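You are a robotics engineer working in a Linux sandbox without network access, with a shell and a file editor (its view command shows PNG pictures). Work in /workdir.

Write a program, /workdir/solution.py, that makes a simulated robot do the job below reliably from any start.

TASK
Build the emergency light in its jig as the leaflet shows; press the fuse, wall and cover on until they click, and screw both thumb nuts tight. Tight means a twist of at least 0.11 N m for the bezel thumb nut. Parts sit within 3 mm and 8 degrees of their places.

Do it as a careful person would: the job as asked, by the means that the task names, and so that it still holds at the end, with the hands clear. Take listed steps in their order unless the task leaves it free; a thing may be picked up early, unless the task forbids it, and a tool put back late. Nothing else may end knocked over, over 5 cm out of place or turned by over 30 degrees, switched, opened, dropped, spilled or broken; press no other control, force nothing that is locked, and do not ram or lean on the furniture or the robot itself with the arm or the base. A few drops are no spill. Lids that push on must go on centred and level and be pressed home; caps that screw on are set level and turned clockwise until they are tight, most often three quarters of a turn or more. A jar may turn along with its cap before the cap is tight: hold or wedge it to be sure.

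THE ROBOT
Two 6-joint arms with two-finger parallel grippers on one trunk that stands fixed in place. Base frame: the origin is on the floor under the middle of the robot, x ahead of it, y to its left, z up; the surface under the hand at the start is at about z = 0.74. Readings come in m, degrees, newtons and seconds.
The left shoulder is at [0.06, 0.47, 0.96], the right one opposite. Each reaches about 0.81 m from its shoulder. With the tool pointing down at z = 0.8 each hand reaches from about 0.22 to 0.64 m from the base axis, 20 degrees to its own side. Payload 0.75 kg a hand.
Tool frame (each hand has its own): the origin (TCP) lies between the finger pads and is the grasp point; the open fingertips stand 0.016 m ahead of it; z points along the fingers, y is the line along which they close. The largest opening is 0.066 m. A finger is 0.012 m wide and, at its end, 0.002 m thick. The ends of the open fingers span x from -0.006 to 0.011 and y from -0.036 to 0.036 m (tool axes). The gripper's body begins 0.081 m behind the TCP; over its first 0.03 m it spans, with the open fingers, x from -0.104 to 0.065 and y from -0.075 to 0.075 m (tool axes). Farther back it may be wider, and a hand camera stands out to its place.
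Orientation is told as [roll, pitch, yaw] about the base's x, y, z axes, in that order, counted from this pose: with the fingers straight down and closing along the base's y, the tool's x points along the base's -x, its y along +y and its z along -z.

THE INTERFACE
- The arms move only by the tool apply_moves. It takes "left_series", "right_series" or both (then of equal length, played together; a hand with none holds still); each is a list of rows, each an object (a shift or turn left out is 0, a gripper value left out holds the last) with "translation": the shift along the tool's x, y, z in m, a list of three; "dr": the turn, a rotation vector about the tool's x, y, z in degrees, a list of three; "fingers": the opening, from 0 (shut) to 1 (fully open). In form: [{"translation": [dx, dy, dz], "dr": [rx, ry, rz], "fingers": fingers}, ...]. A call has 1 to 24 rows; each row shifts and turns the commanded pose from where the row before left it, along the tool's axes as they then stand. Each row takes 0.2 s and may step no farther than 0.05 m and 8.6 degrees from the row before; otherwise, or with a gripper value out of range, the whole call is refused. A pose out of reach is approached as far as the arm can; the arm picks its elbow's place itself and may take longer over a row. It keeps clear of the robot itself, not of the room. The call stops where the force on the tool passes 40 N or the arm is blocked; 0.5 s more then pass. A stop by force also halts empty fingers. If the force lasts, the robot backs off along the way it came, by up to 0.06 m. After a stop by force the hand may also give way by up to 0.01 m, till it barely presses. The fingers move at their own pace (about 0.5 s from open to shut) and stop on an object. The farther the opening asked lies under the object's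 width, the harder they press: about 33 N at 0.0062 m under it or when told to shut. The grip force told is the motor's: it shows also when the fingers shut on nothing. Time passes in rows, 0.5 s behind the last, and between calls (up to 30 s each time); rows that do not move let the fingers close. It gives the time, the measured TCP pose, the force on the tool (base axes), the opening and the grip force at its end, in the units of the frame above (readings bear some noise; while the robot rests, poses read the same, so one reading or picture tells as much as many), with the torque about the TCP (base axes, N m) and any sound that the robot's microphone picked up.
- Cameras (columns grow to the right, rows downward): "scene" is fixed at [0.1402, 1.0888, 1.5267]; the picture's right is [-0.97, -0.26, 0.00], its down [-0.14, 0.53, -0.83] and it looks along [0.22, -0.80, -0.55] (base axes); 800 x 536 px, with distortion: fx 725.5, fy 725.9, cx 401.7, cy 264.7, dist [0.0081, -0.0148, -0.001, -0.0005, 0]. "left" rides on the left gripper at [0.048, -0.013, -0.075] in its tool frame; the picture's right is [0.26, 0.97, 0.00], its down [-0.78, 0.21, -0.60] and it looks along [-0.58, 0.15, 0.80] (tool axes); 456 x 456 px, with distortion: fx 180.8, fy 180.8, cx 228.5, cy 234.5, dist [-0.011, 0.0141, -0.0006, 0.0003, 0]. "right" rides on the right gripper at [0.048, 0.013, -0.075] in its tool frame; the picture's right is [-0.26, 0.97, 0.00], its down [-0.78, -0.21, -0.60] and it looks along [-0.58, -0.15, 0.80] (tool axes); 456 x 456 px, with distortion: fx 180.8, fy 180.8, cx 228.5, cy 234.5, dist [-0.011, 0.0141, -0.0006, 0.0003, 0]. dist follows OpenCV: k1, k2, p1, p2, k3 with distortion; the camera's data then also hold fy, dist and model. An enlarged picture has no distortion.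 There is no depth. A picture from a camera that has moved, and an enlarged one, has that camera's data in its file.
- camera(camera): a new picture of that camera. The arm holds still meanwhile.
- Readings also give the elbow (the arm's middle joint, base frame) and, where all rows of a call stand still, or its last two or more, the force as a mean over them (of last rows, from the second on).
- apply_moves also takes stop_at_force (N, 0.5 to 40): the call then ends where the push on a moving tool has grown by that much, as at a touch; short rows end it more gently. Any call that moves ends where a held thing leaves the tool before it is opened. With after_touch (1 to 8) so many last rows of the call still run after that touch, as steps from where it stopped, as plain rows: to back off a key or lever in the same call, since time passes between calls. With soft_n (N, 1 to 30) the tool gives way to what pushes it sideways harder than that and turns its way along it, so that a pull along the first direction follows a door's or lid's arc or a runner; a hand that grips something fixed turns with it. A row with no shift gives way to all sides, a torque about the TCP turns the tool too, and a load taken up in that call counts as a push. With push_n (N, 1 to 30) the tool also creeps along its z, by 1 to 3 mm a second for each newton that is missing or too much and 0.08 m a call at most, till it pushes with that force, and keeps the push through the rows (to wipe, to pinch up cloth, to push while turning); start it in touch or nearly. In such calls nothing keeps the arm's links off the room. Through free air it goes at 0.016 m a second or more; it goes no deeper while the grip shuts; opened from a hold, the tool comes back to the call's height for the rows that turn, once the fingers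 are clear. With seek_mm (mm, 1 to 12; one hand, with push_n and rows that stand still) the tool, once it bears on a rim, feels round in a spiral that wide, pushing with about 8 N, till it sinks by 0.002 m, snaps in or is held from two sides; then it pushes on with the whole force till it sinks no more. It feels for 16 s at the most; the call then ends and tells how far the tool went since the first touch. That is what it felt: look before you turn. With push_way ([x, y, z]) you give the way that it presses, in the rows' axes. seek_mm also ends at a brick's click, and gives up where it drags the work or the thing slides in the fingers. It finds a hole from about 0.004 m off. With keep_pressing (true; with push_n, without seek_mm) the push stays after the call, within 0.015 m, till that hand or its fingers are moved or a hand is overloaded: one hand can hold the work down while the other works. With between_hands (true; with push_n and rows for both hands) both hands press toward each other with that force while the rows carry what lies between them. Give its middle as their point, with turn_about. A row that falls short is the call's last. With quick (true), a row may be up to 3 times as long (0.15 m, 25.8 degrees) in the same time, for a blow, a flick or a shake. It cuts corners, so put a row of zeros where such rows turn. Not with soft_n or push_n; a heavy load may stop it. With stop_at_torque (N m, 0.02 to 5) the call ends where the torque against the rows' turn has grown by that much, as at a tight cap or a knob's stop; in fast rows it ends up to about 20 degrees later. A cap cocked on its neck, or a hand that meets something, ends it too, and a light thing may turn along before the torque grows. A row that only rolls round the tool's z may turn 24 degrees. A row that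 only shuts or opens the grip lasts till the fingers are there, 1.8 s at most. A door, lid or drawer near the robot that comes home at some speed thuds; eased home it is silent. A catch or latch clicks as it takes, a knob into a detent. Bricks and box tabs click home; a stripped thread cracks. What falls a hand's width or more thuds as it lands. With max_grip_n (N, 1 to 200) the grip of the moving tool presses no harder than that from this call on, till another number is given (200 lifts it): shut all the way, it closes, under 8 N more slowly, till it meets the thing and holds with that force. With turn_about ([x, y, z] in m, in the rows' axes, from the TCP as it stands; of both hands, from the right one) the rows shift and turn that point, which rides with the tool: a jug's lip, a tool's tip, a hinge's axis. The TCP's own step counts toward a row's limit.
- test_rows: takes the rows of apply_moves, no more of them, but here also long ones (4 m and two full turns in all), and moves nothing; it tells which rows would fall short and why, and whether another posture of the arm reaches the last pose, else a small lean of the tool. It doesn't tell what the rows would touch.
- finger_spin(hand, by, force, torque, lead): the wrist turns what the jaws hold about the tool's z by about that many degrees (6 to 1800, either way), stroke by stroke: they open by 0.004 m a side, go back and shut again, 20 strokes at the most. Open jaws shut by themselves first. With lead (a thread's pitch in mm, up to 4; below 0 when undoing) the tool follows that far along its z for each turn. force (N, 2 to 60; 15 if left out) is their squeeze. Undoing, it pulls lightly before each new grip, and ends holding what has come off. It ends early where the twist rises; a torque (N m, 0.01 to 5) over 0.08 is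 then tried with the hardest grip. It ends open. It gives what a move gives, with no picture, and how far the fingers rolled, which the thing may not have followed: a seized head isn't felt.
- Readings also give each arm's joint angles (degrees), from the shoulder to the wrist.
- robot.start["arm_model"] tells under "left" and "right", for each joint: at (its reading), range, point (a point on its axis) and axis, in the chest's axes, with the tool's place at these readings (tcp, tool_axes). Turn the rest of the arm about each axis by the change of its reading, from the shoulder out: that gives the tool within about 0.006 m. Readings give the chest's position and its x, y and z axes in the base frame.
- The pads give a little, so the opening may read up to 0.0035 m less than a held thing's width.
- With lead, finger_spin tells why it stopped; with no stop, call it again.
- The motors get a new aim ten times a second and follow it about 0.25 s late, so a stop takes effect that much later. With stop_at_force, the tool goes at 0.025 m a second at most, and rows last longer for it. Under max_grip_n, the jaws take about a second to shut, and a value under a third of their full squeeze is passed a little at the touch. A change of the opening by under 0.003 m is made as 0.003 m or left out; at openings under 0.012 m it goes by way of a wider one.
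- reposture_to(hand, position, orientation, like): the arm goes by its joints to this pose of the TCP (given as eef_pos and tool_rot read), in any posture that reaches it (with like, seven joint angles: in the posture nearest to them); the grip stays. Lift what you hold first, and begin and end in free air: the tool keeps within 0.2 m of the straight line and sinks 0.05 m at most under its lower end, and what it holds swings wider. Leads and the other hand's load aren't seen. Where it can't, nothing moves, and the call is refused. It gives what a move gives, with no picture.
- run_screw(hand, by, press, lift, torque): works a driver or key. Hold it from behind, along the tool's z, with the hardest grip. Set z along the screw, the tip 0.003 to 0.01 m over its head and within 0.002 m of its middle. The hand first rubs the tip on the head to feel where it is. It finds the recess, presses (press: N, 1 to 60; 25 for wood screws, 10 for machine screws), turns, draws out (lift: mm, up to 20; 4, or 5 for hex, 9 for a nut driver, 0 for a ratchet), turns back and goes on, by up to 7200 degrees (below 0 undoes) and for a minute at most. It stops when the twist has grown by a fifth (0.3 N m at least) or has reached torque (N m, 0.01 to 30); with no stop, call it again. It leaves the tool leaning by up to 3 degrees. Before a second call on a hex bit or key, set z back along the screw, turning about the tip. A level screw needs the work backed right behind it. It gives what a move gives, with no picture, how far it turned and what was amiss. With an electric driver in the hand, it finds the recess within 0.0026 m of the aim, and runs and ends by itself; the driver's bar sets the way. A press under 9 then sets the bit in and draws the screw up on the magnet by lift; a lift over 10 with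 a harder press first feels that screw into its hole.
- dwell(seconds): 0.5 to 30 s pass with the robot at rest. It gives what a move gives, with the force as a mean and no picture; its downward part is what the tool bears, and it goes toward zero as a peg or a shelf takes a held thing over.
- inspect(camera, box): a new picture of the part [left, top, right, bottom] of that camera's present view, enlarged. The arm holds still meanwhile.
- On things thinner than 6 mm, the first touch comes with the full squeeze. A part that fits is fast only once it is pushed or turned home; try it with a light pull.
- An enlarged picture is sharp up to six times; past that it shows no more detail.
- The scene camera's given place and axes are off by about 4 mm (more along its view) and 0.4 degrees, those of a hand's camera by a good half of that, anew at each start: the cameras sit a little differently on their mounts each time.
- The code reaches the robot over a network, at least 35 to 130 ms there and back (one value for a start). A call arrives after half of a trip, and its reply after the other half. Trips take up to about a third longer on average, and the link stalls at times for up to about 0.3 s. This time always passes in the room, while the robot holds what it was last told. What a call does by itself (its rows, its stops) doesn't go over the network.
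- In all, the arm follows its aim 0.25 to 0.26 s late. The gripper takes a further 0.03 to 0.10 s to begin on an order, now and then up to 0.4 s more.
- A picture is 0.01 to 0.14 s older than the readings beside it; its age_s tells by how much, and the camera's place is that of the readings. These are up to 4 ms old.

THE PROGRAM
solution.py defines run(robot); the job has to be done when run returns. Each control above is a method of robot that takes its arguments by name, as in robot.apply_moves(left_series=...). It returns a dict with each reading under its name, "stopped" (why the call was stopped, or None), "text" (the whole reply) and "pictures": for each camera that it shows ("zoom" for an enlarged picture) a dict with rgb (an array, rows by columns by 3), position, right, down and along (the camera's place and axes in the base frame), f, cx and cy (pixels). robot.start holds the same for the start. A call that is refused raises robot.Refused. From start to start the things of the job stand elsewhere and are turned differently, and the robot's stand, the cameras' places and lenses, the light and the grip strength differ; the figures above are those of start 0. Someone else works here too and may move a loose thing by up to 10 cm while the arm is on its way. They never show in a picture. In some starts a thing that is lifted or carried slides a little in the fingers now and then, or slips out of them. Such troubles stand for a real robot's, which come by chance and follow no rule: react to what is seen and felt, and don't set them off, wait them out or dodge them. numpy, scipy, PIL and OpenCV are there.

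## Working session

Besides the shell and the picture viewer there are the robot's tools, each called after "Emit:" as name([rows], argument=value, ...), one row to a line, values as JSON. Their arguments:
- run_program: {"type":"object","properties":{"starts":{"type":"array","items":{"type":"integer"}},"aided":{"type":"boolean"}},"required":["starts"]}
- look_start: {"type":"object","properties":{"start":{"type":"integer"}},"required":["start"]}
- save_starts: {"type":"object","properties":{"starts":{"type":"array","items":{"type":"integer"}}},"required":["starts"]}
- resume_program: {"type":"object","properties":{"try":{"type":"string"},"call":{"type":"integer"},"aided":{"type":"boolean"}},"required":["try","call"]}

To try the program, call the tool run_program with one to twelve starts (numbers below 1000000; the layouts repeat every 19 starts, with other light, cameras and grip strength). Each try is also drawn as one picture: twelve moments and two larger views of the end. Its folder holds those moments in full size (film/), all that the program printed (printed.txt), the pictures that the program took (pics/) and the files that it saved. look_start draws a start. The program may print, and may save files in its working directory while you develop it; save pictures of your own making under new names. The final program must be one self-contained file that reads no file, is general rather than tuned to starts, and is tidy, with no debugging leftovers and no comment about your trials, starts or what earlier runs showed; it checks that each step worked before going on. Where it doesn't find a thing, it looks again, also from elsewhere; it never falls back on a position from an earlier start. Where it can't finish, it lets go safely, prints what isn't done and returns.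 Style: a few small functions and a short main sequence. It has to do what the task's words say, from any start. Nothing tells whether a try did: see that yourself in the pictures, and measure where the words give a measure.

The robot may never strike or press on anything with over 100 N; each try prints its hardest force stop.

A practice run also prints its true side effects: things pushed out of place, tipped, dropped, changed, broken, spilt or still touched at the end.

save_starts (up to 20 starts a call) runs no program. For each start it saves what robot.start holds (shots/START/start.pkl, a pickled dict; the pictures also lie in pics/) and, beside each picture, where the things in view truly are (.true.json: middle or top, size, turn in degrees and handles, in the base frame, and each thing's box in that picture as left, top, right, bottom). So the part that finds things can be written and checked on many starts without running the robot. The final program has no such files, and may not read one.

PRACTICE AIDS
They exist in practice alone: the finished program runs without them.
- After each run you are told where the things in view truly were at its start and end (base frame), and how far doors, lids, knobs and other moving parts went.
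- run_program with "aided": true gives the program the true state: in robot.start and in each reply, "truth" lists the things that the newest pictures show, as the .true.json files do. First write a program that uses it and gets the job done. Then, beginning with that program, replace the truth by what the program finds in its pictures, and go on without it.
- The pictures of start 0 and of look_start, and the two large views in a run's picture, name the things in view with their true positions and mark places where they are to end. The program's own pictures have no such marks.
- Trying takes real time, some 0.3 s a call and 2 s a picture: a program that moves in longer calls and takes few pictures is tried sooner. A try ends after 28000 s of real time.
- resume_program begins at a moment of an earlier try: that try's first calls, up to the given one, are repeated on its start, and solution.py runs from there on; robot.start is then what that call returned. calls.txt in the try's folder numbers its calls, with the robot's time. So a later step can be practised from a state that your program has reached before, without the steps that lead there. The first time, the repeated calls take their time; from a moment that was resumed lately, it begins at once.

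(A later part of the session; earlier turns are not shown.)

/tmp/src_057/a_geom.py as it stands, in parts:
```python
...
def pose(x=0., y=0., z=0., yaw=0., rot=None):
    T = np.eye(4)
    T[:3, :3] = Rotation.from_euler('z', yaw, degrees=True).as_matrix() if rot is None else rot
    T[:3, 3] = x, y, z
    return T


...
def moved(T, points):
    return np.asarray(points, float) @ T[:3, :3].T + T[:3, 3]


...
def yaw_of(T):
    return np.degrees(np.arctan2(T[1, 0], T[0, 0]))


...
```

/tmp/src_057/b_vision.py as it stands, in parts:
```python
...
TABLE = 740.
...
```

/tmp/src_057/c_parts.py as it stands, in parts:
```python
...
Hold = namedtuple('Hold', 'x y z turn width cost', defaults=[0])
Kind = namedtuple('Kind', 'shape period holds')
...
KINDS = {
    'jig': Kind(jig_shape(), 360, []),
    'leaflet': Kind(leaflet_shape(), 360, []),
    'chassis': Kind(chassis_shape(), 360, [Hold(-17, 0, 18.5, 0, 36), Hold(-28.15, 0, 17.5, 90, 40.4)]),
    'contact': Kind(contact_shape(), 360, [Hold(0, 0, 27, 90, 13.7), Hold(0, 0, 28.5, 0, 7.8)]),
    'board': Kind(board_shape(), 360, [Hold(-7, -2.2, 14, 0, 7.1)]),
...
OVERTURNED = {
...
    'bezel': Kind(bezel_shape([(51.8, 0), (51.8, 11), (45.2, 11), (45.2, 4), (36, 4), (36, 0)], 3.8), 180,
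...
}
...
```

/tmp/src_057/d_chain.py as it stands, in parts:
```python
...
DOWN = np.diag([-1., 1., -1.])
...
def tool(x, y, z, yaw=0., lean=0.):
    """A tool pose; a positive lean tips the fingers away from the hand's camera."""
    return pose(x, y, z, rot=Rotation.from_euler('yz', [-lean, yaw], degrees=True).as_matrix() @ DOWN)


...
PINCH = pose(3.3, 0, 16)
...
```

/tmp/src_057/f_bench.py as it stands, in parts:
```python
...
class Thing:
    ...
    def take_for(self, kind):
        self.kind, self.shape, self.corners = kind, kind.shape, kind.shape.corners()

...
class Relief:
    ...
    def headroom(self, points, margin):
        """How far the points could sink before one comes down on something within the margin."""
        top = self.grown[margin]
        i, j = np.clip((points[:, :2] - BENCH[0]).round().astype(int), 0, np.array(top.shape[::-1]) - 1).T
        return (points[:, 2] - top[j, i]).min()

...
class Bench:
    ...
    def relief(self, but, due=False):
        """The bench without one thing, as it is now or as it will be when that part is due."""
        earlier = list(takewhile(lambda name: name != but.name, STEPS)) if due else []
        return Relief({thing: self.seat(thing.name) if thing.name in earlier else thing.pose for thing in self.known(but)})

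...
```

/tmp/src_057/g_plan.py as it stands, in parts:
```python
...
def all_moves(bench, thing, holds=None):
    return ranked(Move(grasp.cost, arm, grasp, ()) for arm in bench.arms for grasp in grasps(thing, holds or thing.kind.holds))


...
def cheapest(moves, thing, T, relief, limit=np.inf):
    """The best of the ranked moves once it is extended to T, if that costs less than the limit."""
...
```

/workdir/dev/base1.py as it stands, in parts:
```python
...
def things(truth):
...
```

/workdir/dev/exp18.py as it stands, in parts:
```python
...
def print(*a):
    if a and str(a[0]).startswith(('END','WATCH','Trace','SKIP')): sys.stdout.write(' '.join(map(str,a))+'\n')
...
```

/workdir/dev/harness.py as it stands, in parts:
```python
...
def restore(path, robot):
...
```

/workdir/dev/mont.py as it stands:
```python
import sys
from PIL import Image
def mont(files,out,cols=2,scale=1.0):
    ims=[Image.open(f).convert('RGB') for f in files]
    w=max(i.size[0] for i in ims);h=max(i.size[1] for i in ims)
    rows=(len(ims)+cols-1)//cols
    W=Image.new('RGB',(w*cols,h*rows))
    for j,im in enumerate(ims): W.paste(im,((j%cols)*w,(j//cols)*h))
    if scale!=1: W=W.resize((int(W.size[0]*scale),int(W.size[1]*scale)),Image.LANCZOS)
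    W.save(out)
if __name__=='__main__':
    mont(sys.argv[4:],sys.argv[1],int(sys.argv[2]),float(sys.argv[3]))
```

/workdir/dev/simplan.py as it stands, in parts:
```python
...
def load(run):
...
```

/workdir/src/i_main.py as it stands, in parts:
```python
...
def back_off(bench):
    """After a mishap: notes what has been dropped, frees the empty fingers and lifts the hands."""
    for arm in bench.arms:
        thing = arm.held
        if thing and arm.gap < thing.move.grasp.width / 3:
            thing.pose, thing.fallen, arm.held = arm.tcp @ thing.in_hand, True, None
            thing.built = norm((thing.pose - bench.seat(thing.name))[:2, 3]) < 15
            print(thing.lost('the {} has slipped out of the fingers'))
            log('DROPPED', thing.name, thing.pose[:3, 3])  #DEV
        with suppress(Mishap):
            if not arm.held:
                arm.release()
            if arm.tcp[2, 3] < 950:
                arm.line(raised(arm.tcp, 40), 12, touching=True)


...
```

```bash
cd /workdir && cat src/c_parts.py src/d_chain.py | grep -v '#DEV'
```

```text
# ---------------------------------------------------------------- the parts (origin in the middle of the foot)

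FACING_FRONT = twist([0, 0, 0, 90, 0, 0])


def body(grown=0.):
    return rect(138 + 2 * grown, 77 + 2 * grown, 30 + grown, 19.8 + grown)


def pocket(w, d, z0, z1, x=0., y=0., wall=2., lead=1.):
    """A socket with a lead-in; round where d is None."""
    ring = (lambda g: disc(w + 2 * g)) if d is None else (lambda g: rect(w + 2 * g, d + 2 * g))
    return loft([(ring(wall), z0), (ring(wall), z1), (ring(lead), z1), (ring(0), z1 - lead), (ring(0), z0)], x, y)


def nest(w, d, h):
    return tube(disc(w + 2.4), disc(w), 0, h) if d is None else tube(rect(w + 2.4, d + 2.4), rect(w, d), 0, h)


def both_ends(make, x):
    return make(-x) + make(x)


def jig_shape():
    rim = loft([(body(5.8), 12), (body(5.8), 17.3), (body(1.8), 17.3), (body(0.4), 15.9), (body(0.4), 12)])
    return block(rect(174, 110.6, 7.5), 1.7, 12) + rim + block(rect(70, 8.7), 12, 12.1, 0, -50.7)


def chassis_shape():
    lip = loft([(body(-3.9), 6), (body(-3.9), 9.3), (body(-5.1), 10.5), (body(-5.4), 10.5), (body(-5.4), 6)])
    tower = tube(rect(40.4, 36, 17.99, 0), rect(34, 29.6, 14.79, 0), 6, 30, -28.15)
    return (block(body(), 0, 6) + lip + tower
            + pocket(14.7, 8.7, 6, 16.1, -22.9, 25.5) + pocket(14.7, 8.7, 6, 16.1, -22.9, -25.5)
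            + pocket(28.6, 28.6, 6, 15.1, 11.05, 14.05) + pocket(34.7, 6.6, 6, 14, 12.05, -18.95)
            + pocket(16.65, None, 6, 15.1, 48.1, 14.05) + pocket(13.6, 11.6, 6, 15, 50.1, -14.95))


def wall_shape():
    def path(g):
        o, w, d = body(g), 69 + g, 38.5 + g
        notch = np.array([-14.01, -14, 14, 14.01])
        return np.vstack([o[:30], np.c_[28 + notch, [-d] * 4], o[30:], np.c_[[w] * 4, notch]])
    top = np.full(48, 55.5)
    top[[31, 32, 45, 46]] = 21.7
    return loft([(path(0), 0), (path(0), top), (path(-3.4), top), (path(-3.4), 0)])


def cover_shape():
    post = [(11.5, 6), (11.5, 66.6), (4.8, 66.6), (4.8, 81), (0, 81)]
    faint = block(body(-3.9), 0, 4.4) + tube(rect(90, 50.2), rect(84.7, 44.7), 6, 19.6) + block(rect(85, 45), 6, 15.8)
    return block(body(), 4.4, 6) + faint.hiding_only() + both_ends(lambda x: lathe(post, x), 56)


def contact_shape():
    hook = block(rect(8, 2), 14, 26, 0, -14).hiding_only()
    return block(rect(13.7, 7.8), 0, 38) + block(rect(8, 9), 25.6, 26, 0, -8.5) + hook


def relay_shape():
    pins = [(-8, 0, 0.8, 6.3), (0, 0, 0.8, 6.3), (8.5, 0, 6.3, 0.8), (0, 8.4, 6.3, 0.8), (0, -8.4, 6.3, 0.8)]
    return sum((block(rect(w, d), 25, 37, x, y).hiding_only() for x, y, w, d in pins), block(rect(27.9, 27.2), 0, 24.8))


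def board_shape():
    can = [(5.6, 0.3), (5.6, 6.2), (0, 6.2)]
    return (block(rect(34, 5.9), 0, 8) + block(rect(34, 1.6), 8, 26, 0, 0.5) + block(rect(10.5, 5.5), 12.2, 22.3, -8.4, -3)
            + (lathe(can, 4, 20.9) + lathe(can, 11.5, 20.9)).at(FACING_FRONT))


def panel_shape(z, face, back):
    insert = lathe([(face, 3.7), (face, 5.9), (0, 5.9)], 0, z) + lathe([(0, -12.1), (back, -12.1), (back, -3.7)], 0, z)
    return (block(rect(27.4, 3.1), 0, 34) + block(rect(33.9, 1.6), 0, 29, 0, 2.9) + block(rect(33.9, 1.6), 0, 29, 0, -2.9)
            + insert.at(FACING_FRONT))


def sink_shape():
    return block(rect(84, 44), 0, 16) + both_ends(lambda x: pocket(24.7, None, 16, 20, x, wall=1.05), 20.5)


def lens_shape(plate, bosses):
    """Clear: it hides nothing, and the roots of its bosses show through."""
    solid = block(rect(84, 43.7), plate, plate + 8.4) + both_ends(lambda x: lathe([(32.7, bosses), (0, bosses)], x), 20.5)
    return Shape(solid.tris[:0], solid.edges, solid.normals)


def bezel_shape(profile, ears):
    def ear(x):
        return block(rect(19, 19.8), ears - 3.6, ears, np.sign(x) * 55.5) + lathe([(6.2, ears + 0.01), (0, ears + 0.01)], x)
    return loft([(rect(40 + depth, depth), z) for depth, z in profile]) + both_ends(ear, 56)


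def leaflet_shape():
    return loft([(None, 0)] + [(rect(420, 1), z) for z in range(0, 298, 9)]).at(pose(z=8) @ twist([0, 0, 0, -32, 0, 0]))


# A hold: where the fingertips are, the turn of the closing line from the part's y, the width between the fingers,
# and how much worse it is than the best.
Hold = namedtuple('Hold', 'x y z turn width cost', defaults=[0])
Kind = namedtuple('Kind', 'shape period holds')
ROUND = 15
FAINT = ('chassis', 'wall', 'cover', 'lens')
KINDS = {
    'jig': Kind(jig_shape(), 360, []),
    'leaflet': Kind(leaflet_shape(), 360, []),
    'chassis': Kind(chassis_shape(), 360, [Hold(-17, 0, 18.5, 0, 36), Hold(-28.15, 0, 17.5, 90, 40.4)]),
    'contact': Kind(contact_shape(), 360, [Hold(0, 0, 27, 90, 13.7), Hold(0, 0, 28.5, 0, 7.8)]),
    'board': Kind(board_shape(), 360, [Hold(-7, -2.2, 14, 0, 7.1)]),
    'relay': Kind(relay_shape(), 360, [Hold(0, 0, 12, 0, 27.2), Hold(0, 0, 12, 90, 27.9)]),
    'fuse': Kind(block(rect(12.8, 10.7), 0, 22.3) + block(rect(12.8, 10.7), 22.3, 23.8), 180,
                 [Hold(0, 0, 13, 0, 10.7), Hold(0, 0, 13, 90, 12.8)]),
    'capacitor': Kind(lathe([(0, 0), (16, 0), (16, 25.2), (14.4, 26), (12.1, 26), (12.1, 26.05), (0, 26.05)]), ROUND,
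                      [Hold(0, 0, 13, 0, 16)]),
    'wall': Kind(wall_shape(), 360, [Hold(0, -36.8, 38, 0, 3.4), Hold(0, 36.8, 38, 0, 3.4), Hold(-67.3, 0, 38, 90, 3.4, 8)]),
    'switch': Kind(panel_shape(17.4, 22.7, 18.1), 360, [Hold(0, 0, 30.2, 0, 3.1)]),
    'socket': Kind(panel_shape(15.2, 14.1, 9.3), 360, [Hold(0, 0, 24.5, 0, 7.4)]),
    'cover': Kind(cover_shape(), 360, [Hold(x, 0, 8, 0, 50.2, abs(x) / 18) for x in (0, -18, 18)]
                  + [Hold(x, 0, 35, turn, 11.5, 14) for x in (-56, 56) for turn in (45, 90, 135)]),
    'sink': Kind(sink_shape(), 180, [Hold(x, 0, 6.5, 0, 44, (x / 12) ** 2) for x in (0, -12, 12, -22, 22, -32, 32)]),
    'led': Kind(lathe([(0, 0), (24, 0), (24, 14), (23, 14.5), (15.7, 14.5), (15.7, 16), (0, 16)]), ROUND,
                [Hold(0, 0, 6.5, 0, 24)]),
    'cup': Kind(lathe([(35.2, 0), (37.1, 13.7), (39.1, 24), (35.5, 24), (30.6, 14), (29.7, 0)]), ROUND,
                [Hold(0, 0, 10, 0, 38)]),
    'lens': Kind(lens_shape(5, 4.7), 180, [Hold(x, 0, 5, 0, 43.7, (x / 20) ** 2) for x in (0, -12, 12, -24, 24, -34, 34)]),
    'bezel': Kind(bezel_shape([(51.8, 0), (51.8, 12), (36, 12), (36, 8)], 11.8), 180,
                  [Hold(x, 0, 2.5, 0, 51.8, abs(x) / 24) for x in (0, -12, 12, -24, 24)]
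                  + [Hold(x, 0, 3, 90, 27, 14) for x in (-51.5, 51.5)]),
    'nut': Kind(lathe([(0, 0), (8.9, 0), (8.9, 8.1), (17.8, 8.1), (17.8, 18.9), (15.6, 20), (5.6, 20), (5.6, 8)]), ROUND,
                [Hold(0, 0, 8, 0, 17.8)]),
}

# The flat parts as they lie when they have fallen on their backs.
OVERTURNED = {
    'sink': Kind(block(rect(84, 44), 4, 20), 180, [Hold(x, 0, 10, 0, 44) for x in (32, 0)]),
    'lens': Kind(lens_shape(0, 8.7), 180, [Hold(x, 0, 2, 0, 43.7) for x in (32, 0)]),
    'bezel': Kind(bezel_shape([(51.8, 0), (51.8, 11), (45.2, 11), (45.2, 4), (36, 4), (36, 0)], 3.8), 180,
                  [Hold(x, 0, 3, 0, 51.8) for x in (34, 0)]),
}

# The tray of small parts: the place of each, and the nest that keeps it upright.
KIT = {
    'black contact': (-84.4, -66, nest(16.4, 10.4, 8)), 'relay': (-27, -66, NOTHING),
    'capacitor': (30.3, -66, nest(18.4, None, 5)), 'fuse': (82.4, -66, nest(15.4, 13.4, 5)),
    'red contact': (-84.4, 0.3, nest(16.4, 10.4, 8)), 'board': (-26.6, -0.3, nest(36.4, 7.2, 7)),
    'right nut': (34.3, 0, NOTHING), 'left nut': (84.4, 0, NOTHING),
    'switch': (-63.5, 72, nest(36.4, 9.6, 5)), 'socket': (8, 72, nest(36.4, 9.6, 5)),
}
KINDS['nests'] = Kind(sum((shape.at(pose(x, y)) for x, y, shape in KIT.values()), NOTHING), 360, [])

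# The leaflet's steps: what each part goes on, its seat there, the depth that it slides in, and the height from
# which it has to come straight down.
Step = namedtuple('Step', 'base seat entry drop')
STEPS = {
    'chassis': Step('jig', pose(0, 0, 12), 5.3, 5),
    'black contact': Step('chassis', pose(-22.9, -25.5, 6, 180), 10.1, 24),
    'red contact': Step('chassis', pose(-22.9, 25.5, 6), 10.1, 24),
    'board': Step('chassis', pose(12.05, -18.95, 6), 8, 24),
    'relay': Step('chassis', pose(11.05, 14.05, 6), 9.1, 24),
    'fuse': Step('chassis', pose(50.1, -14.95, 6), 9, 10),
    'capacitor': Step('chassis', pose(48.1, 14.05, 6), 9.1, 10),
    'wall': Step('chassis', pose(0, 0, 6), 4.5, 38),
    'socket': Step('wall', pose(67.3, 0, 21.7, 90), 33.8, 34),
    'switch': Step('wall', pose(28, -36.8, 21.7), 33.8, 34),
    'cover': Step('wall', pose(0, 0, 51.5), 4, 5),
    'sink': Step('cover', pose(0, 0, 15.8), 3.8, 10),
    'left led': Step('sink', pose(-20.5, 0, 16), 4, 10),
    'right led': Step('sink', pose(20.5, 0, 16), 4, 16),
    'left cup': Step('sink', pose(-20.5, 0, 16), 14.5, 16),
    'right cup': Step('sink', pose(20.5, 0, 16), 14.5, 24),
    'lens': Step('cover', pose(0, 0, 52.3), 5, 28),
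    'bezel': Step('cover', pose(0, 0, 58.4), 16.4, 17),
    'left nut': Step('cover', pose(-56, 0, 76.2), 6.8, 8),
    'right nut': Step('cover', pose(56, 0, 76.2), 6.8, 8),
}
THREAD, TIGHT = 4.7, 0.12

# Where the fingertips press on the parts that click; inside the wall they spread to bear on both its long sides.
PRESSES = {
    'fuse': [Hold(0, 0, 23.8, turn, 0) for turn in (0, 45, 90, 135)],
    'wall': [Hold(0, 0, 46, 0, 42)],
    'cover': [Hold(0, 0, 15.8, turn, 0) for turn in (0, 45, 90, 135)],
}


# ---------------------------------------------------------------- the arms

DOWN = np.diag([-1., 1., -1.])
WRIST, REACH = 199.7, 594.


def tool(x, y, z, yaw=0., lean=0.):
    """A tool pose; a positive lean tips the fingers away from the hand's camera."""
    return pose(x, y, z, rot=Rotation.from_euler('yz', [-lean, yaw], degrees=True).as_matrix() @ DOWN)


class Chain:
    """An arm's kinematics, from its model."""

    def __init__(self, model, chest):
        used = [k for k, axis in enumerate(model['axis']) if any(axis)]
        self.used, self.at = used, np.array(model['at'])[used]
        self.axes, self.points = unit(np.array(model['axis'])[used]), (np.array(model['point'])[used] + chest) * 1000
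        self.limits = np.array(model['range'])[used]
        axes = Rotation.from_matrix(np.transpose(model['tool_axes'])).as_matrix()
        self.tcp = pose(*(np.add(model['tcp'], chest) * 1000), rot=axes)
        self.shoulder = self.points[1]

    def forward(self, q):
        """The tool's pose, and its twist (tool axes) for a degree of each joint."""
        T, axes, points = np.eye(4), [], []
        for R, axis, point in zip(Rotation.from_rotvec(self.axes * (q - self.at)[:, None], degrees=True).as_matrix(),
                                  self.axes, self.points):
            axes.append(T[:3, :3] @ axis)
            points.append(moved(T, point))
            T = T @ pose(*(point - R @ point), rot=R)
        T = T @ self.tcp
        return T, np.c_[np.radians(np.cross(axes, T[:3, 3] - points)) @ T[:3, :3], axes @ T[:3, :3]].T

    def inverse(self, goal, q):
        for _ in range(30):
            T, J = self.forward(q)
            step = np.linalg.solve(J.T @ J + 1e-4 * np.eye(6), J.T @ untwist(inv(T) @ goal))
            q = q + step * min(1, 20 / (abs(step).max() + 1e-9))
            if abs(step).max() < 1e-3:
                break
        return q

    def bearing(self, point):
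        return np.degrees(np.arctan2(point[1] - self.shoulder[1], point[0] - self.shoulder[0]))

    def posture(self, T):
        """The joint angles for a tool pose, with the elbow up and the forearm not rolled over."""
        bearing, side = self.bearing(moved(T, [0, 0, -WRIST])), self.axes[0, 2]
        return self.inverse(T, np.array([side * bearing, 30, 80, 0, 70, side * wrap(bearing - yaw_of(T @ pose(rot=DOWN)))]))

    def stretch(self, T):
        return norm(moved(T, [0, 0, -WRIST]) - self.shoulder)

    def within_reach(self, T):
        """The pose, drawn toward the shoulder as far as it has to be."""
        wrist = moved(T, [0, 0, -WRIST]) - self.shoulder
        beyond = norm(wrist[:2]) - np.sqrt(max(REACH ** 2 - wrist[2] ** 2, 0))
        return pose(*(-max(beyond, 0) * unit(wrist[:2]))) @ T


PINCH = pose(3.3, 0, 16)


def finger_shape(gap):
    """Both fingers (tool axes); only the edges that run to the tips are fitted."""
    def finger(side):
        def ring(x0, x1, inner, outer):
            y0, y1 = sorted([side * (gap / 2 + inner), side * (gap / 2 + outer)])
            return np.array([[x1, y1], [x0, y1], [x0, y0], [x1, y0]])
        waist = ring(-19.4, 17.7, 4.9, 24)
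        end = loft([(waist, -34), (ring(-1.8, 8.4, 0.1, 0.2), np.array([16, 15.2, 15.2, 16]))])
        long = end.edges[..., 2].max(1) > 0
        root = loft([(None, -85), (ring(-20, 24, 7, 32), -85), (ring(-26, 27, 7, 30), -61), (ring(-24, 30, 6, 29), -52),
                     (ring(-22, 28, 5.5, 28), -43), (waist, -34)])
        return Shape(end.tris, end.edges[long], end.normals[long]) + root.hiding_only()
    return finger(1) + finger(-1)


@lru_cache(64)
def hand_points(gap):
    """Points on the outside of the fingers, and on the gripper's body, camera, bracket and wrist (tool axes)."""
    fingers = [(x, side * (gap / 2 + y * max(2.5, min(0.48 * up, 28))), 16 - up)
               for up in (0, 2, 4, 7, 10, 14, 18, 23, 28, 34, 41, 50, 60, 72) for side in (-1, 1) for y in (0.2, 0.6, 1)
               for x in np.linspace(-2.3 - 0.35 * up, 8.9 + 0.25 * up, 5)]
    back = [(x, y, -81) for x in np.linspace(-104, 65, 18) for y in np.linspace(-75, 75, 16)]
    back += [(x, y, -70) for x in (33, 48, 63) for y in (-28, -14, 0, 14, 28)]
    back += [(-110, y, z) for y in range(-28, 29, 14) for z in range(-93, -166, -12)]
    back += [(x, y, z) for x in (-36, 36) for y in range(-36, 37, 18) for z in range(-96, -230, -19)]
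    return np.array(fingers), np.array(back, float)


def calibrate(arms):
    """Sets each arm's reading errors and camera mount, and the places of the things, so that all sightings agree."""
    things = list(dict.fromkeys(thing for arm in arms for _, thing, _ in arm.sightings))

    def unpack(x):
        places = x[12 * len(arms):].reshape(-1, 3)
        return (zip(arms, x[:12 * len(arms)].reshape(-1, 12)),
                {thing: pose(a, b, thing.level, yaw) for thing, (a, b, yaw) in zip(things, places)})

    def errors(x):
        (owns, places), out = unpack(x), []
        for arm, own in owns:
            mount = arm.told_mount @ twist(own[6:])
            out += [inv(arm.chain.forward(q + own[:6])[0] @ mount @ seen.pose) @ places[thing]
                    for q, thing, seen in arm.sightings]
            out += [inv(mount @ seen.pose) for seen in arm.finger_fits]
        out = np.array(out)
        return np.c_[out[:, :3, 3], Rotation.from_matrix(out[:, :3, :3]).as_rotvec(degrees=True)]

    x = np.r_[np.ravel([np.r_[arm.offsets, untwist(inv(arm.told_mount) @ arm.mount)] for arm in arms]),
              np.ravel([(*thing.pose[:2, 3], yaw_of(thing.pose)) for thing in things])]
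    prior = np.r_[np.tile([2, 1, 1, 4, 2, 4, 2, 2, 4, 0.3, 0.3, 0.3], len(arms)) ** -2., np.zeros(3 * len(things))]
    weights = np.array([inv(inv(seen.weight + 1e-3 * np.eye(6)) + spread(0.25, 0.1))
                        for arm in arms for seen in [s for _, _, s in arm.sightings] + arm.finger_fits])
    for sweep in range(8):
        e = errors(x)
        if sweep < 2:
            J = np.stack([(errors(x + 1e-3 * d) - e) / 1e-3 for d in np.eye(len(x))], 2)
        misfit = np.einsum('ki,kij,kj->k', e, weights, e) * (sweep > 1)
        w = weights / (1 + misfit / max(15, 2 * np.median(misfit)))[:, None, None]
        x -= np.linalg.solve(np.diag(prior) + np.einsum('kia,kij,kjb->ab', J, w, J),
                             prior * x + np.einsum('kia,kij,kj->a', J, w, e))
    owns, places = unpack(x)
    for arm, own in owns:
        arm.offsets, arm.mount = own[:6], arm.told_mount @ twist(own[6:])
    for thing in things:
        thing.pose = places[thing]
```

```bash
cd /workdir && cat > /tmp/t70.py <<'EOF'
exec(open('/workdir/dev/lib2.py').read())
QUIET=True
b,_,_=restore('/workdir/runs/048_start71/ck_after_fit_the_lens.pkl',None)
print({n:t.pose[:3,3].round() for n,t in b.things.items() if n in('jig','leaflet','bezel')}, yaw_of(b.things['leaflet'].pose))
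t=b.things['bezel']
rel=b.relief(t)
def best(kind,T):
    t.take_for(kind); t.pose=T
    m=cheapest(all_moves(b,t),t,T,rel)
    return m
for nm,kind in (('up',KINDS['bezel']),('flip',OVERTURNED['bezel']),
   ('flip+',Kind(OVERTURNED['bezel'].shape,180,[Hold(x,0,3,0,51.8) for x in (34,0)]+[Hold(x,0,3,90,27,14) for x in (-51.5,51.5)])),
   ('flip ear',Kind(OVERTURNED['bezel'].shape,180,[Hold(x,0,1.5,0,19.8) for x in (57,)])),
   ('flip side',Kind(OVERTURNED['bezel'].shape,180,[Hold(x,22,4,0,7.9) for x in (0,20,-20)])),):
    m=best(kind,pose(520,-1,TABLE,-81))
    print(nm,m.cost,m.arm and (m.arm.side,(m.grasp.tool@PINCH)[:3,3],round(np.degrees(np.arcsin(-m.grasp.tool[2, 0]))),round(yaw_of(m.grasp.tool @ pose(rot=DOWN)))))
EOF
export OMP_NUM_THREADS=1 OPENBLAS_NUM_THREADS=1; timeout 200 python /tmp/t70.py; grep -n "" runs/057_start128/calls.txt | sed -n '480,530p' | cut -d: -f2 | tr '\n' ';'; ls runs/057_start128/pics | grep png | tail -150 | head -40 | tr '\n' ' '
```

```text
{'jig': array([425.,  20., 740.]), 'leaflet': array([627.,  60., 740.]), 'bezel': array([ 502., -226.,  744.])} -101.71060962231675
up inf None
flip inf None
flip+ inf None
flip ear inf None
flip side 6.486481234769226 ('left', array([-20.  ,  22.  ,   6.11]), 25, 0)
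480 765.1 s apply_moves;481 766.1 s apply_moves;482 767.1 s apply_moves;483 768.4 s apply_moves;484 768.5 s inspect;485 770.1 s apply_moves;486 772.3 s apply_moves;487 773.9 s apply_moves;488 775.2 s apply_moves;489 775.3 s inspect;490 777.5 s apply_moves;491 777.6 s inspect;492 782.5 s apply_moves;493 786.4 s apply_moves;494 787.6 s apply_moves;495 789.0 s apply_moves;496 790.7 s apply_moves;497 790.8 s inspect;498 795.9 s apply_moves;499 797.6 s apply_moves;500 797.7 s inspect;501 799.7 s apply_moves;502 799.8 s inspect;503 800.9 s apply_moves;504 802.4 s apply_moves;505 803.4 s apply_moves;506 803.5 s inspect;507 805.1 s apply_moves;508 807.7 s apply_moves;509 810.0 s apply_moves;510 811.2 s apply_moves;511 811.3 s inspect;512 813.4 s apply_moves;513 814.4 s apply_moves;514 815.6 s apply_moves;515 815.7 s inspect;516 817.7 s apply_moves;517 821.5 s apply_moves;518 825.4 s apply_moves;519 826.6 s apply_moves;520 827.6 s apply_moves;521 829.5 s apply_moves;522 829.6 s inspect;523 834.5 s apply_moves;524 837.5 s apply_moves;525 839.5 s apply_moves;526 839.6 s inspect;527 841.5 s apply_moves;528 841.6 s inspect;529 843.1 s apply_moves;530 843.2 s inspect;381_zoom.png 383_zoom.png 390_zoom.png 394_zoom.png 396_zoom.png 400_zoom.png 408_zoom.png 409_zoom.png 411_zoom.png 412_zoom.png 415_zoom.png 417_zoom.png 421_zoom.png 426_zoom.png 429_zoom.png 432_zoom.png 437_zoom.png 450_zoom.png 455_zoom.png 457_zoom.png 459_zoom.png 464_zoom.png 467_zoom.png 473_zoom.png 477_zoom.png 480_zoom.png 482_zoom.png 487_zoom.png 490_zoom.png 495_zoom.png 499_zoom.png 501_zoom.png 505_zoom.png 510_zoom.png 513_zoom.png 518_zoom.png 522_zoom.png 524_zoom.png 531_zoom.png 536_zoom.png 
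```

View /workdir/runs/057_start128/pics/750_zoom.png

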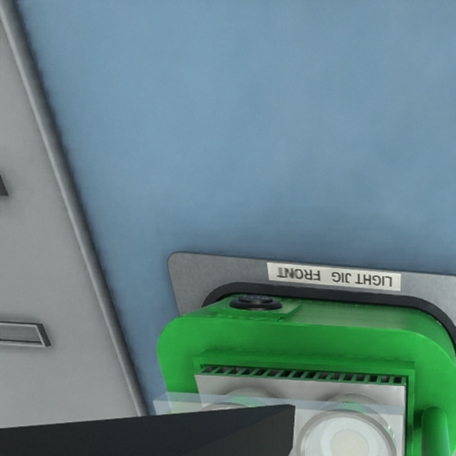

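```bash
cd /workdir && ls runs/057_start128/pics | grep png | sed -n '1,1000p' | awk -F_ '$1>=570 && $1<=625' | tr '\n' ' '; cat /tmp/mont.py; python /tmp/mont.py 057_start128 584 622 300 5; grep -n "" runs/057_start128/calls.txt | sed -n '570,600p' | cut -d: -f2 | tr '\n' ';'
```

```text
571_zoom.png 575_zoom.png 577_zoom.png 579_zoom.png 583_zoom.png 587_zoom.png 595_zoom.png 598_zoom.png 600_zoom.png 602_zoom.png 611_zoom.png 614_zoom.png 616_zoom.png 617_zoom.png 620_zoom.png 621_zoom.png 625_zoom.png import sys,glob,cv2,numpy as np
run,a,b=sys.argv[1],int(sys.argv[2]),int(sys.argv[3]); size=int(sys.argv[4]) if len(sys.argv)>4 else 260; cols=int(sys.argv[5]) if len(sys.argv)>5 else 6
fs=sorted((int(f.split('/')[-1].split('_')[0]),f) for f in glob.glob('/workdir/runs/%s/pics/*_zoom.png'%run))
ims=[]
for n,f in fs:
    if a<=n<=b:
        im=cv2.resize(cv2.imread(f),(size,size),interpolation=cv2.INTER_AREA); cv2.putText(im,str(n),(3,14),0,.5,(0,255,255)); ims.append(im)
while len(ims)%cols: ims.append(ims[0]*0)
cv2.imwrite('/tmp/w/m.png',np.vstack([np.hstack(ims[i:i+cols]) for i in range(0,len(ims),cols)])); print(len(ims))
15
570 913.7 s inspect;571 918.5 s apply_moves;572 922.5 s apply_moves;573 923.8 s apply_moves;574 923.9 s inspect;575 927.3 s apply_moves;576 931.1 s apply_moves;577 934.4 s apply_moves;578 934.5 s inspect;579 934.6 s inspect;580 937.8 s apply_moves;581 941.0 s apply_moves;582 941.1 s inspect;583 941.3 s inspect;584 950.1 s apply_moves;585 953.2 s apply_moves;586 953.4 s inspect;587 953.5 s inspect;588 956.7 s apply_moves;589 959.9 s apply_moves;590 960.0 s inspect;591 960.1 s inspect;592 961.4 s apply_moves;593 962.2 s apply_moves;594 963.8 s apply_moves;595 967.0 s apply_moves;596 970.4 s apply_moves;597 970.5 s inspect;598 970.7 s inspect;599 972.3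 s apply_moves;600 972.4 s inspect;
```

View /tmp/w/m.png

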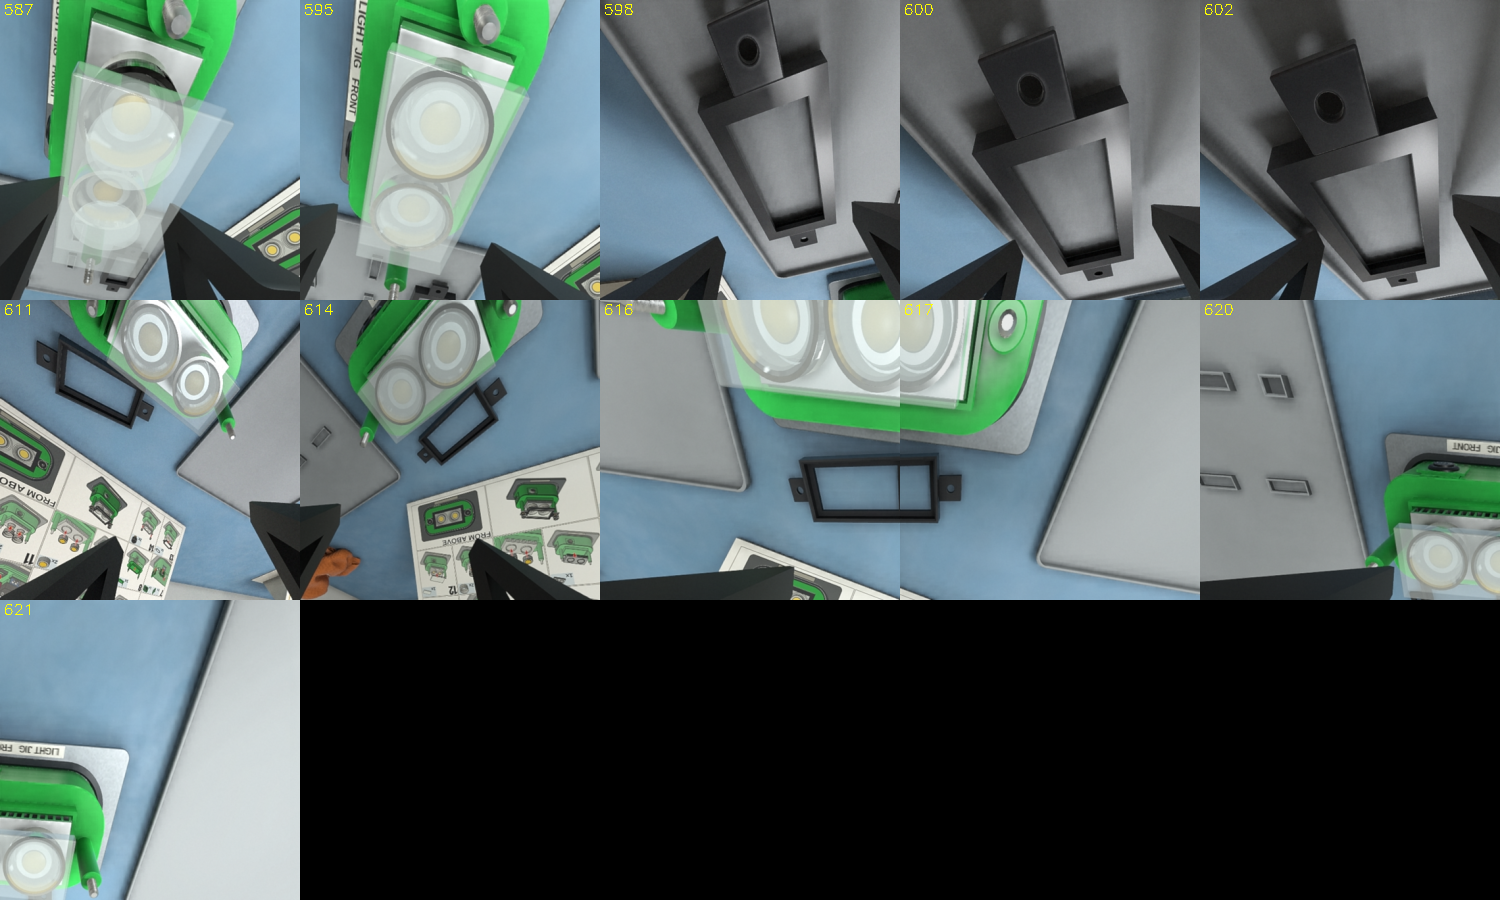

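```bash
cd /workdir && for f in runs/*/printed.txt; do if grep -q "slipped out" $f; then echo "$(dirname $f | cut -d/ -f2): $(grep -h -B1 'slipped out' $f | sed -e 's/the \(left\|right\) arm stopped: stopped in //' -e 's/: the held thing left.*//' -e 's/has slipped out of the fingers//' | tr '\n' ' ') => $(grep -h 'Not done\|is built' $f | cut -c1-50)"; fi; done; cat runs/057_start109/printed.txt; grep -n -i "stop\|force" runs/057_start109/calls.txt | head
```

```text
043_start42: row 5 (right hand) the lens   => The light is built.
043_start46: row 4 (left hand) the sink  row 5 (right hand) the bezel   => The light is built.
043_start54: row 5 (left hand) the chassis  -- row 5 (right hand) the sink   => The light is built.
047_start59: row 5 (left hand) the sink   => The light is built.
050_start105: row 6 (left hand) the lens   => The light is built.
050_start94: row 7 (left hand) the lens   => The light is built.
055_start124: row 8 (left hand) the sink   => Not done: fit the sink, fit the left led, fit the 
057_start111: row 16 (right hand) the switch  row 5 (left hand) the lens   => The light is built.
057_start113: row 5 (left hand) the cover   => The light is built.
057_start128: row 5 (left hand) the cover  row 9 (right hand) the bezel   => Not done: fit the bezel, fit the left nut, fit the
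the left arm stopped: stopped in row 4 (left hand): the force on the tool passed its limit at 49 N (the readings are from after the stop); the commanded pose is now the measured one
The light is built.
```

```bash
cd /workdir && cat > /tmp/t71.py <<'EOF'
exec(open('/workdir/dev/lib2.py').read())
QUIET=True
name=sys.argv[1]
before={'bezel':'lens','lens':'right_cup','sink':'cover'}[name]
b,_,_=restore('/workdir/runs/048_start71/ck_after_fit_the_%s.pkl'%before,None)
t=b.things[name]; rel=b.relief(t); J=b.things['jig'].pose
rng=np.random.default_rng(1)
def ok(kind,T):
    t.take_for(kind); t.pose=T
    return np.isfinite(cheapest(all_moves(b,t),t,T,rel).cost)
K,O=KINDS[name],OVERTURNED[name]
kinds={'up':K,'flip':O}
if name=='bezel':
    kinds['up+']=K._replace(holds=[Hold(x,21.95,4,0,7.9,14) for x in (0,-26,26)]+[Hold(x,-21.95,4,0,7.9,14) for x in ()])
    kinds['flip+']=O._replace(holds=[Hold(x,24.25,5,0,3.3,14) for x in (0,-30,30)])
else:
    kinds['flip+']=O._replace(holds=[O.holds[0]._replace(x=x) for x in (38,16)])
res=[]
while len(res)<30:
    r,a=rng.uniform(70,170),rng.uniform(0,2*np.pi)
    T=pose(J[0,3]+r*np.cos(a),J[1,3]+r*np.sin(a),TABLE,rng.uniform(0,180))
    foot=np.mgrid[-45:45:13j,-24:24:7j,0:1].reshape(3,-1).T
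    if rel.headroom(moved(T,foot),1)<-5: continue
    res.append([ok(k,T) for k in kinds.values()])
    if not all(res[-1][:2]): print((T-J)[:2,3].round(),round(yaw_of(T)),dict(zip(kinds,map(int,res[-1]))),flush=True)
print(name,dict(zip(kinds,np.mean(res,0).round(2))))
EOF
export OMP_NUM_THREADS=1 OPENBLAS_NUM_THREADS=1; (timeout 250 python /tmp/t71.py bezel > /tmp/t71a.txt 2>&1 &) ; timeout 250 python /tmp/t71.py lens; sleep 5; cat /tmp/t71a.txt
```

```text
[115. -37.] 26 {'up': 0, 'flip': 0, 'flip+': 0}
[ 115. -101.] 119 {'up': 0, 'flip': 0, 'flip+': 0}
[117. -21.] 51 {'up': 0, 'flip': 0, 'flip+': 0}
lens {'up': np.float64(0.9), 'flip': np.float64(0.9), 'flip+': np.float64(0.9)}
[115. -37.] 26 {'up': 1, 'flip': 0, 'up+': 0, 'flip+': 0}
[ 115. -101.] 119 {'up': 1, 'flip': 0, 'up+': 1, 'flip+': 1}
[117. -21.] 51 {'up': 0, 'flip': 0, 'up+': 1, 'flip+': 1}
bezel {'up': np.float64(0.97), 'flip': np.float64(0.9), 'up+': np.float64(0.97), 'flip+': np.float64(0.97)}
```

```bash
cd /workdir && grep -n -v "apply_moves\|inspect" runs/057_start109/calls.txt; python - <<'EOF'
import json,glob
fs=sorted((int(f.split('/')[-1].split('_')[0]),f) for f in glob.glob('/workdir/runs/057_start109/pics/*_zoom.json'))
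print(len(fs), fs[:3], json.load(open(fs[50][1])))
EOF
grep -c inspect runs/057_start109/calls.txt; head -30 runs/057_start109/calls.txt | tr '\n' ';'; ls runs/057_start109/pics | head -30 | tr '\n' ' '
```

```text
1:1 0.8 s reposture_to
3:3 4.9 s reposture_to
105:105 163.4 s reposture_to
199 [(6, '/workdir/runs/057_start109/pics/006_zoom.json'), (8, '/workdir/runs/057_start109/pics/008_zoom.json'), (11, '/workdir/runs/057_start109/pics/011_zoom.json')] {'position': [0.4092, 0.0834, 0.8679], 'right': [0.9627, 0.2706, 0.0119], 'down': [0.1965, -0.7278, 0.657], 'along': [0.1864, -0.6301, -0.7538], 'f': 330.5, 'cx': 204.4, 'cy': 350.8, 'age_s': 0.017}
199
1 0.8 s reposture_to;2 4.1 s apply_moves;3 4.9 s reposture_to;4 7.6 s apply_moves;5 7.7 s inspect;6 10.4 s apply_moves;7 10.5 s inspect;8 13.2 s apply_moves;9 13.3 s inspect;10 14.9 s apply_moves;11 15.0 s inspect;12 16.7 s apply_moves;13 16.8 s inspect;14 18.3 s apply_moves;15 18.4 s inspect;16 21.6 s apply_moves;17 21.7 s inspect;18 23.1 s apply_moves;19 26.1 s apply_moves;20 27.5 s apply_moves;21 27.6 s inspect;22 29.3 s apply_moves;23 32.4 s apply_moves;24 33.7 s apply_moves;25 33.8 s inspect;26 35.3 s apply_moves;27 38.0 s apply_moves;28 39.2 s apply_moves;29 39.3 s inspect;30 40.8 s apply_moves;000_left.json 000_left.png 000_right.json 000_right.png 000_scene.json 000_scene.png 006_zoom.json 006_zoom.png 008_zoom.json 008_zoom.png 011_zoom.json 011_zoom.png 013_zoom.json 013_zoom.png 015_zoom.json 015_zoom.png 018_zoom.json 018_zoom.png 020_zoom.json 020_zoom.png 025_zoom.json 025_zoom.png 030_zoom.json 030_zoom.png 035_zoom.json 035_zoom.png 040_zoom.json 040_zoom.png 043_zoom.json 043_zoom.png 
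```

```bash
cd /workdir && sed -n '78,125p' runs/057_start109/calls.txt | tr '\n' ';'; python - <<'EOF'
import json,glob
fs=sorted((int(f.split('/')[-1].split('_')[0]),f) for f in glob.glob('/workdir/runs/057_start109/pics/*_zoom.json'))
calls=[int(l.split()[0]) for l in open('/workdir/runs/057_start109/calls.txt') if 'inspect' in l]
print([(c,n,json.load(open(f))['position']) for c,(n,f) in zip(calls,fs) if 76<c<125])
EOF
python /tmp/mont.py 057_start109 100 160 300 5
```

```text
78 103.6 s inspect;79 103.8 s inspect;80 105.5 s apply_moves;81 105.6 s inspect;82 105.7 s inspect;83 107.4 s apply_moves;84 107.5 s inspect;85 107.7 s inspect;86 110.2 s apply_moves;87 110.3 s inspect;88 110.5 s inspect;89 112.4 s apply_moves;90 112.5 s inspect;91 112.6 s inspect;92 114.5 s apply_moves;93 114.6 s inspect;94 114.7 s inspect;95 147.7 s apply_moves;96 147.9 s inspect;97 150.2 s apply_moves;98 150.3 s inspect;99 150.6 s inspect;100 152.0 s apply_moves;101 153.5 s apply_moves;102 154.4 s apply_moves;103 156.2 s apply_moves;104 157.0 s apply_moves;105 163.4 s reposture_to;106 166.8 s apply_moves;107 166.9 s inspect;108 169.4 s apply_moves;109 169.5 s inspect;110 170.7 s apply_moves;111 172.1 s apply_moves;112 173.1 s apply_moves;113 173.3 s inspect;114 174.4 s apply_moves;115 176.3 s apply_moves;116 179.1 s apply_moves;117 180.6 s apply_moves;118 180.7 s inspect;119 183.3 s apply_moves;120 183.4 s inspect;121 185.6 s apply_moves;122 189.5 s apply_moves;123 190.7 s apply_moves;124 191.7 s apply_moves;125 193.4 s apply_moves;[(78, 94, [0.5204, 0.1574, 0.9957]), (79, 95, [0.5204, 0.1574, 0.9957]), (81, 97, [0.4421, 0.1195, 1.0305]), (82, 98, [0.442, 0.1195, 1.0306]), (84, 101, [0.3184, 0.0962, 1.0334]), (85, 102, [0.3184, 0.0962, 1.0334]), (87, 104, [0.3235, 0.3045, 1.0345]), (88, 105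, [0.3235, 0.3046, 1.0345]), (90, 108, [0.4708, 0.3027, 1.0269]), (91, 109, [0.4708, 0.3027, 1.0269]), (93, 111, [0.5548, 0.3205, 1.0203]), (94, 112, [0.5548, 0.3205, 1.0203]), (96, 115, [0.2483, 0.3607, 0.9052]), (98, 117, [0.2425, 0.3633, 0.8661]), (99, 118, [0.2425, 0.3633, 0.866]), (107, 128, [0.2809, 0.4175, 0.8969]), (109, 130, [0.3031, 0.3852, 0.8682]), (113, 134, [0.3032, 0.385, 0.8479]), (118, 140, [0.4098, 0.083, 0.8777]), (120, 142, [0.4092, 0.0834, 0.8679])]
20
```

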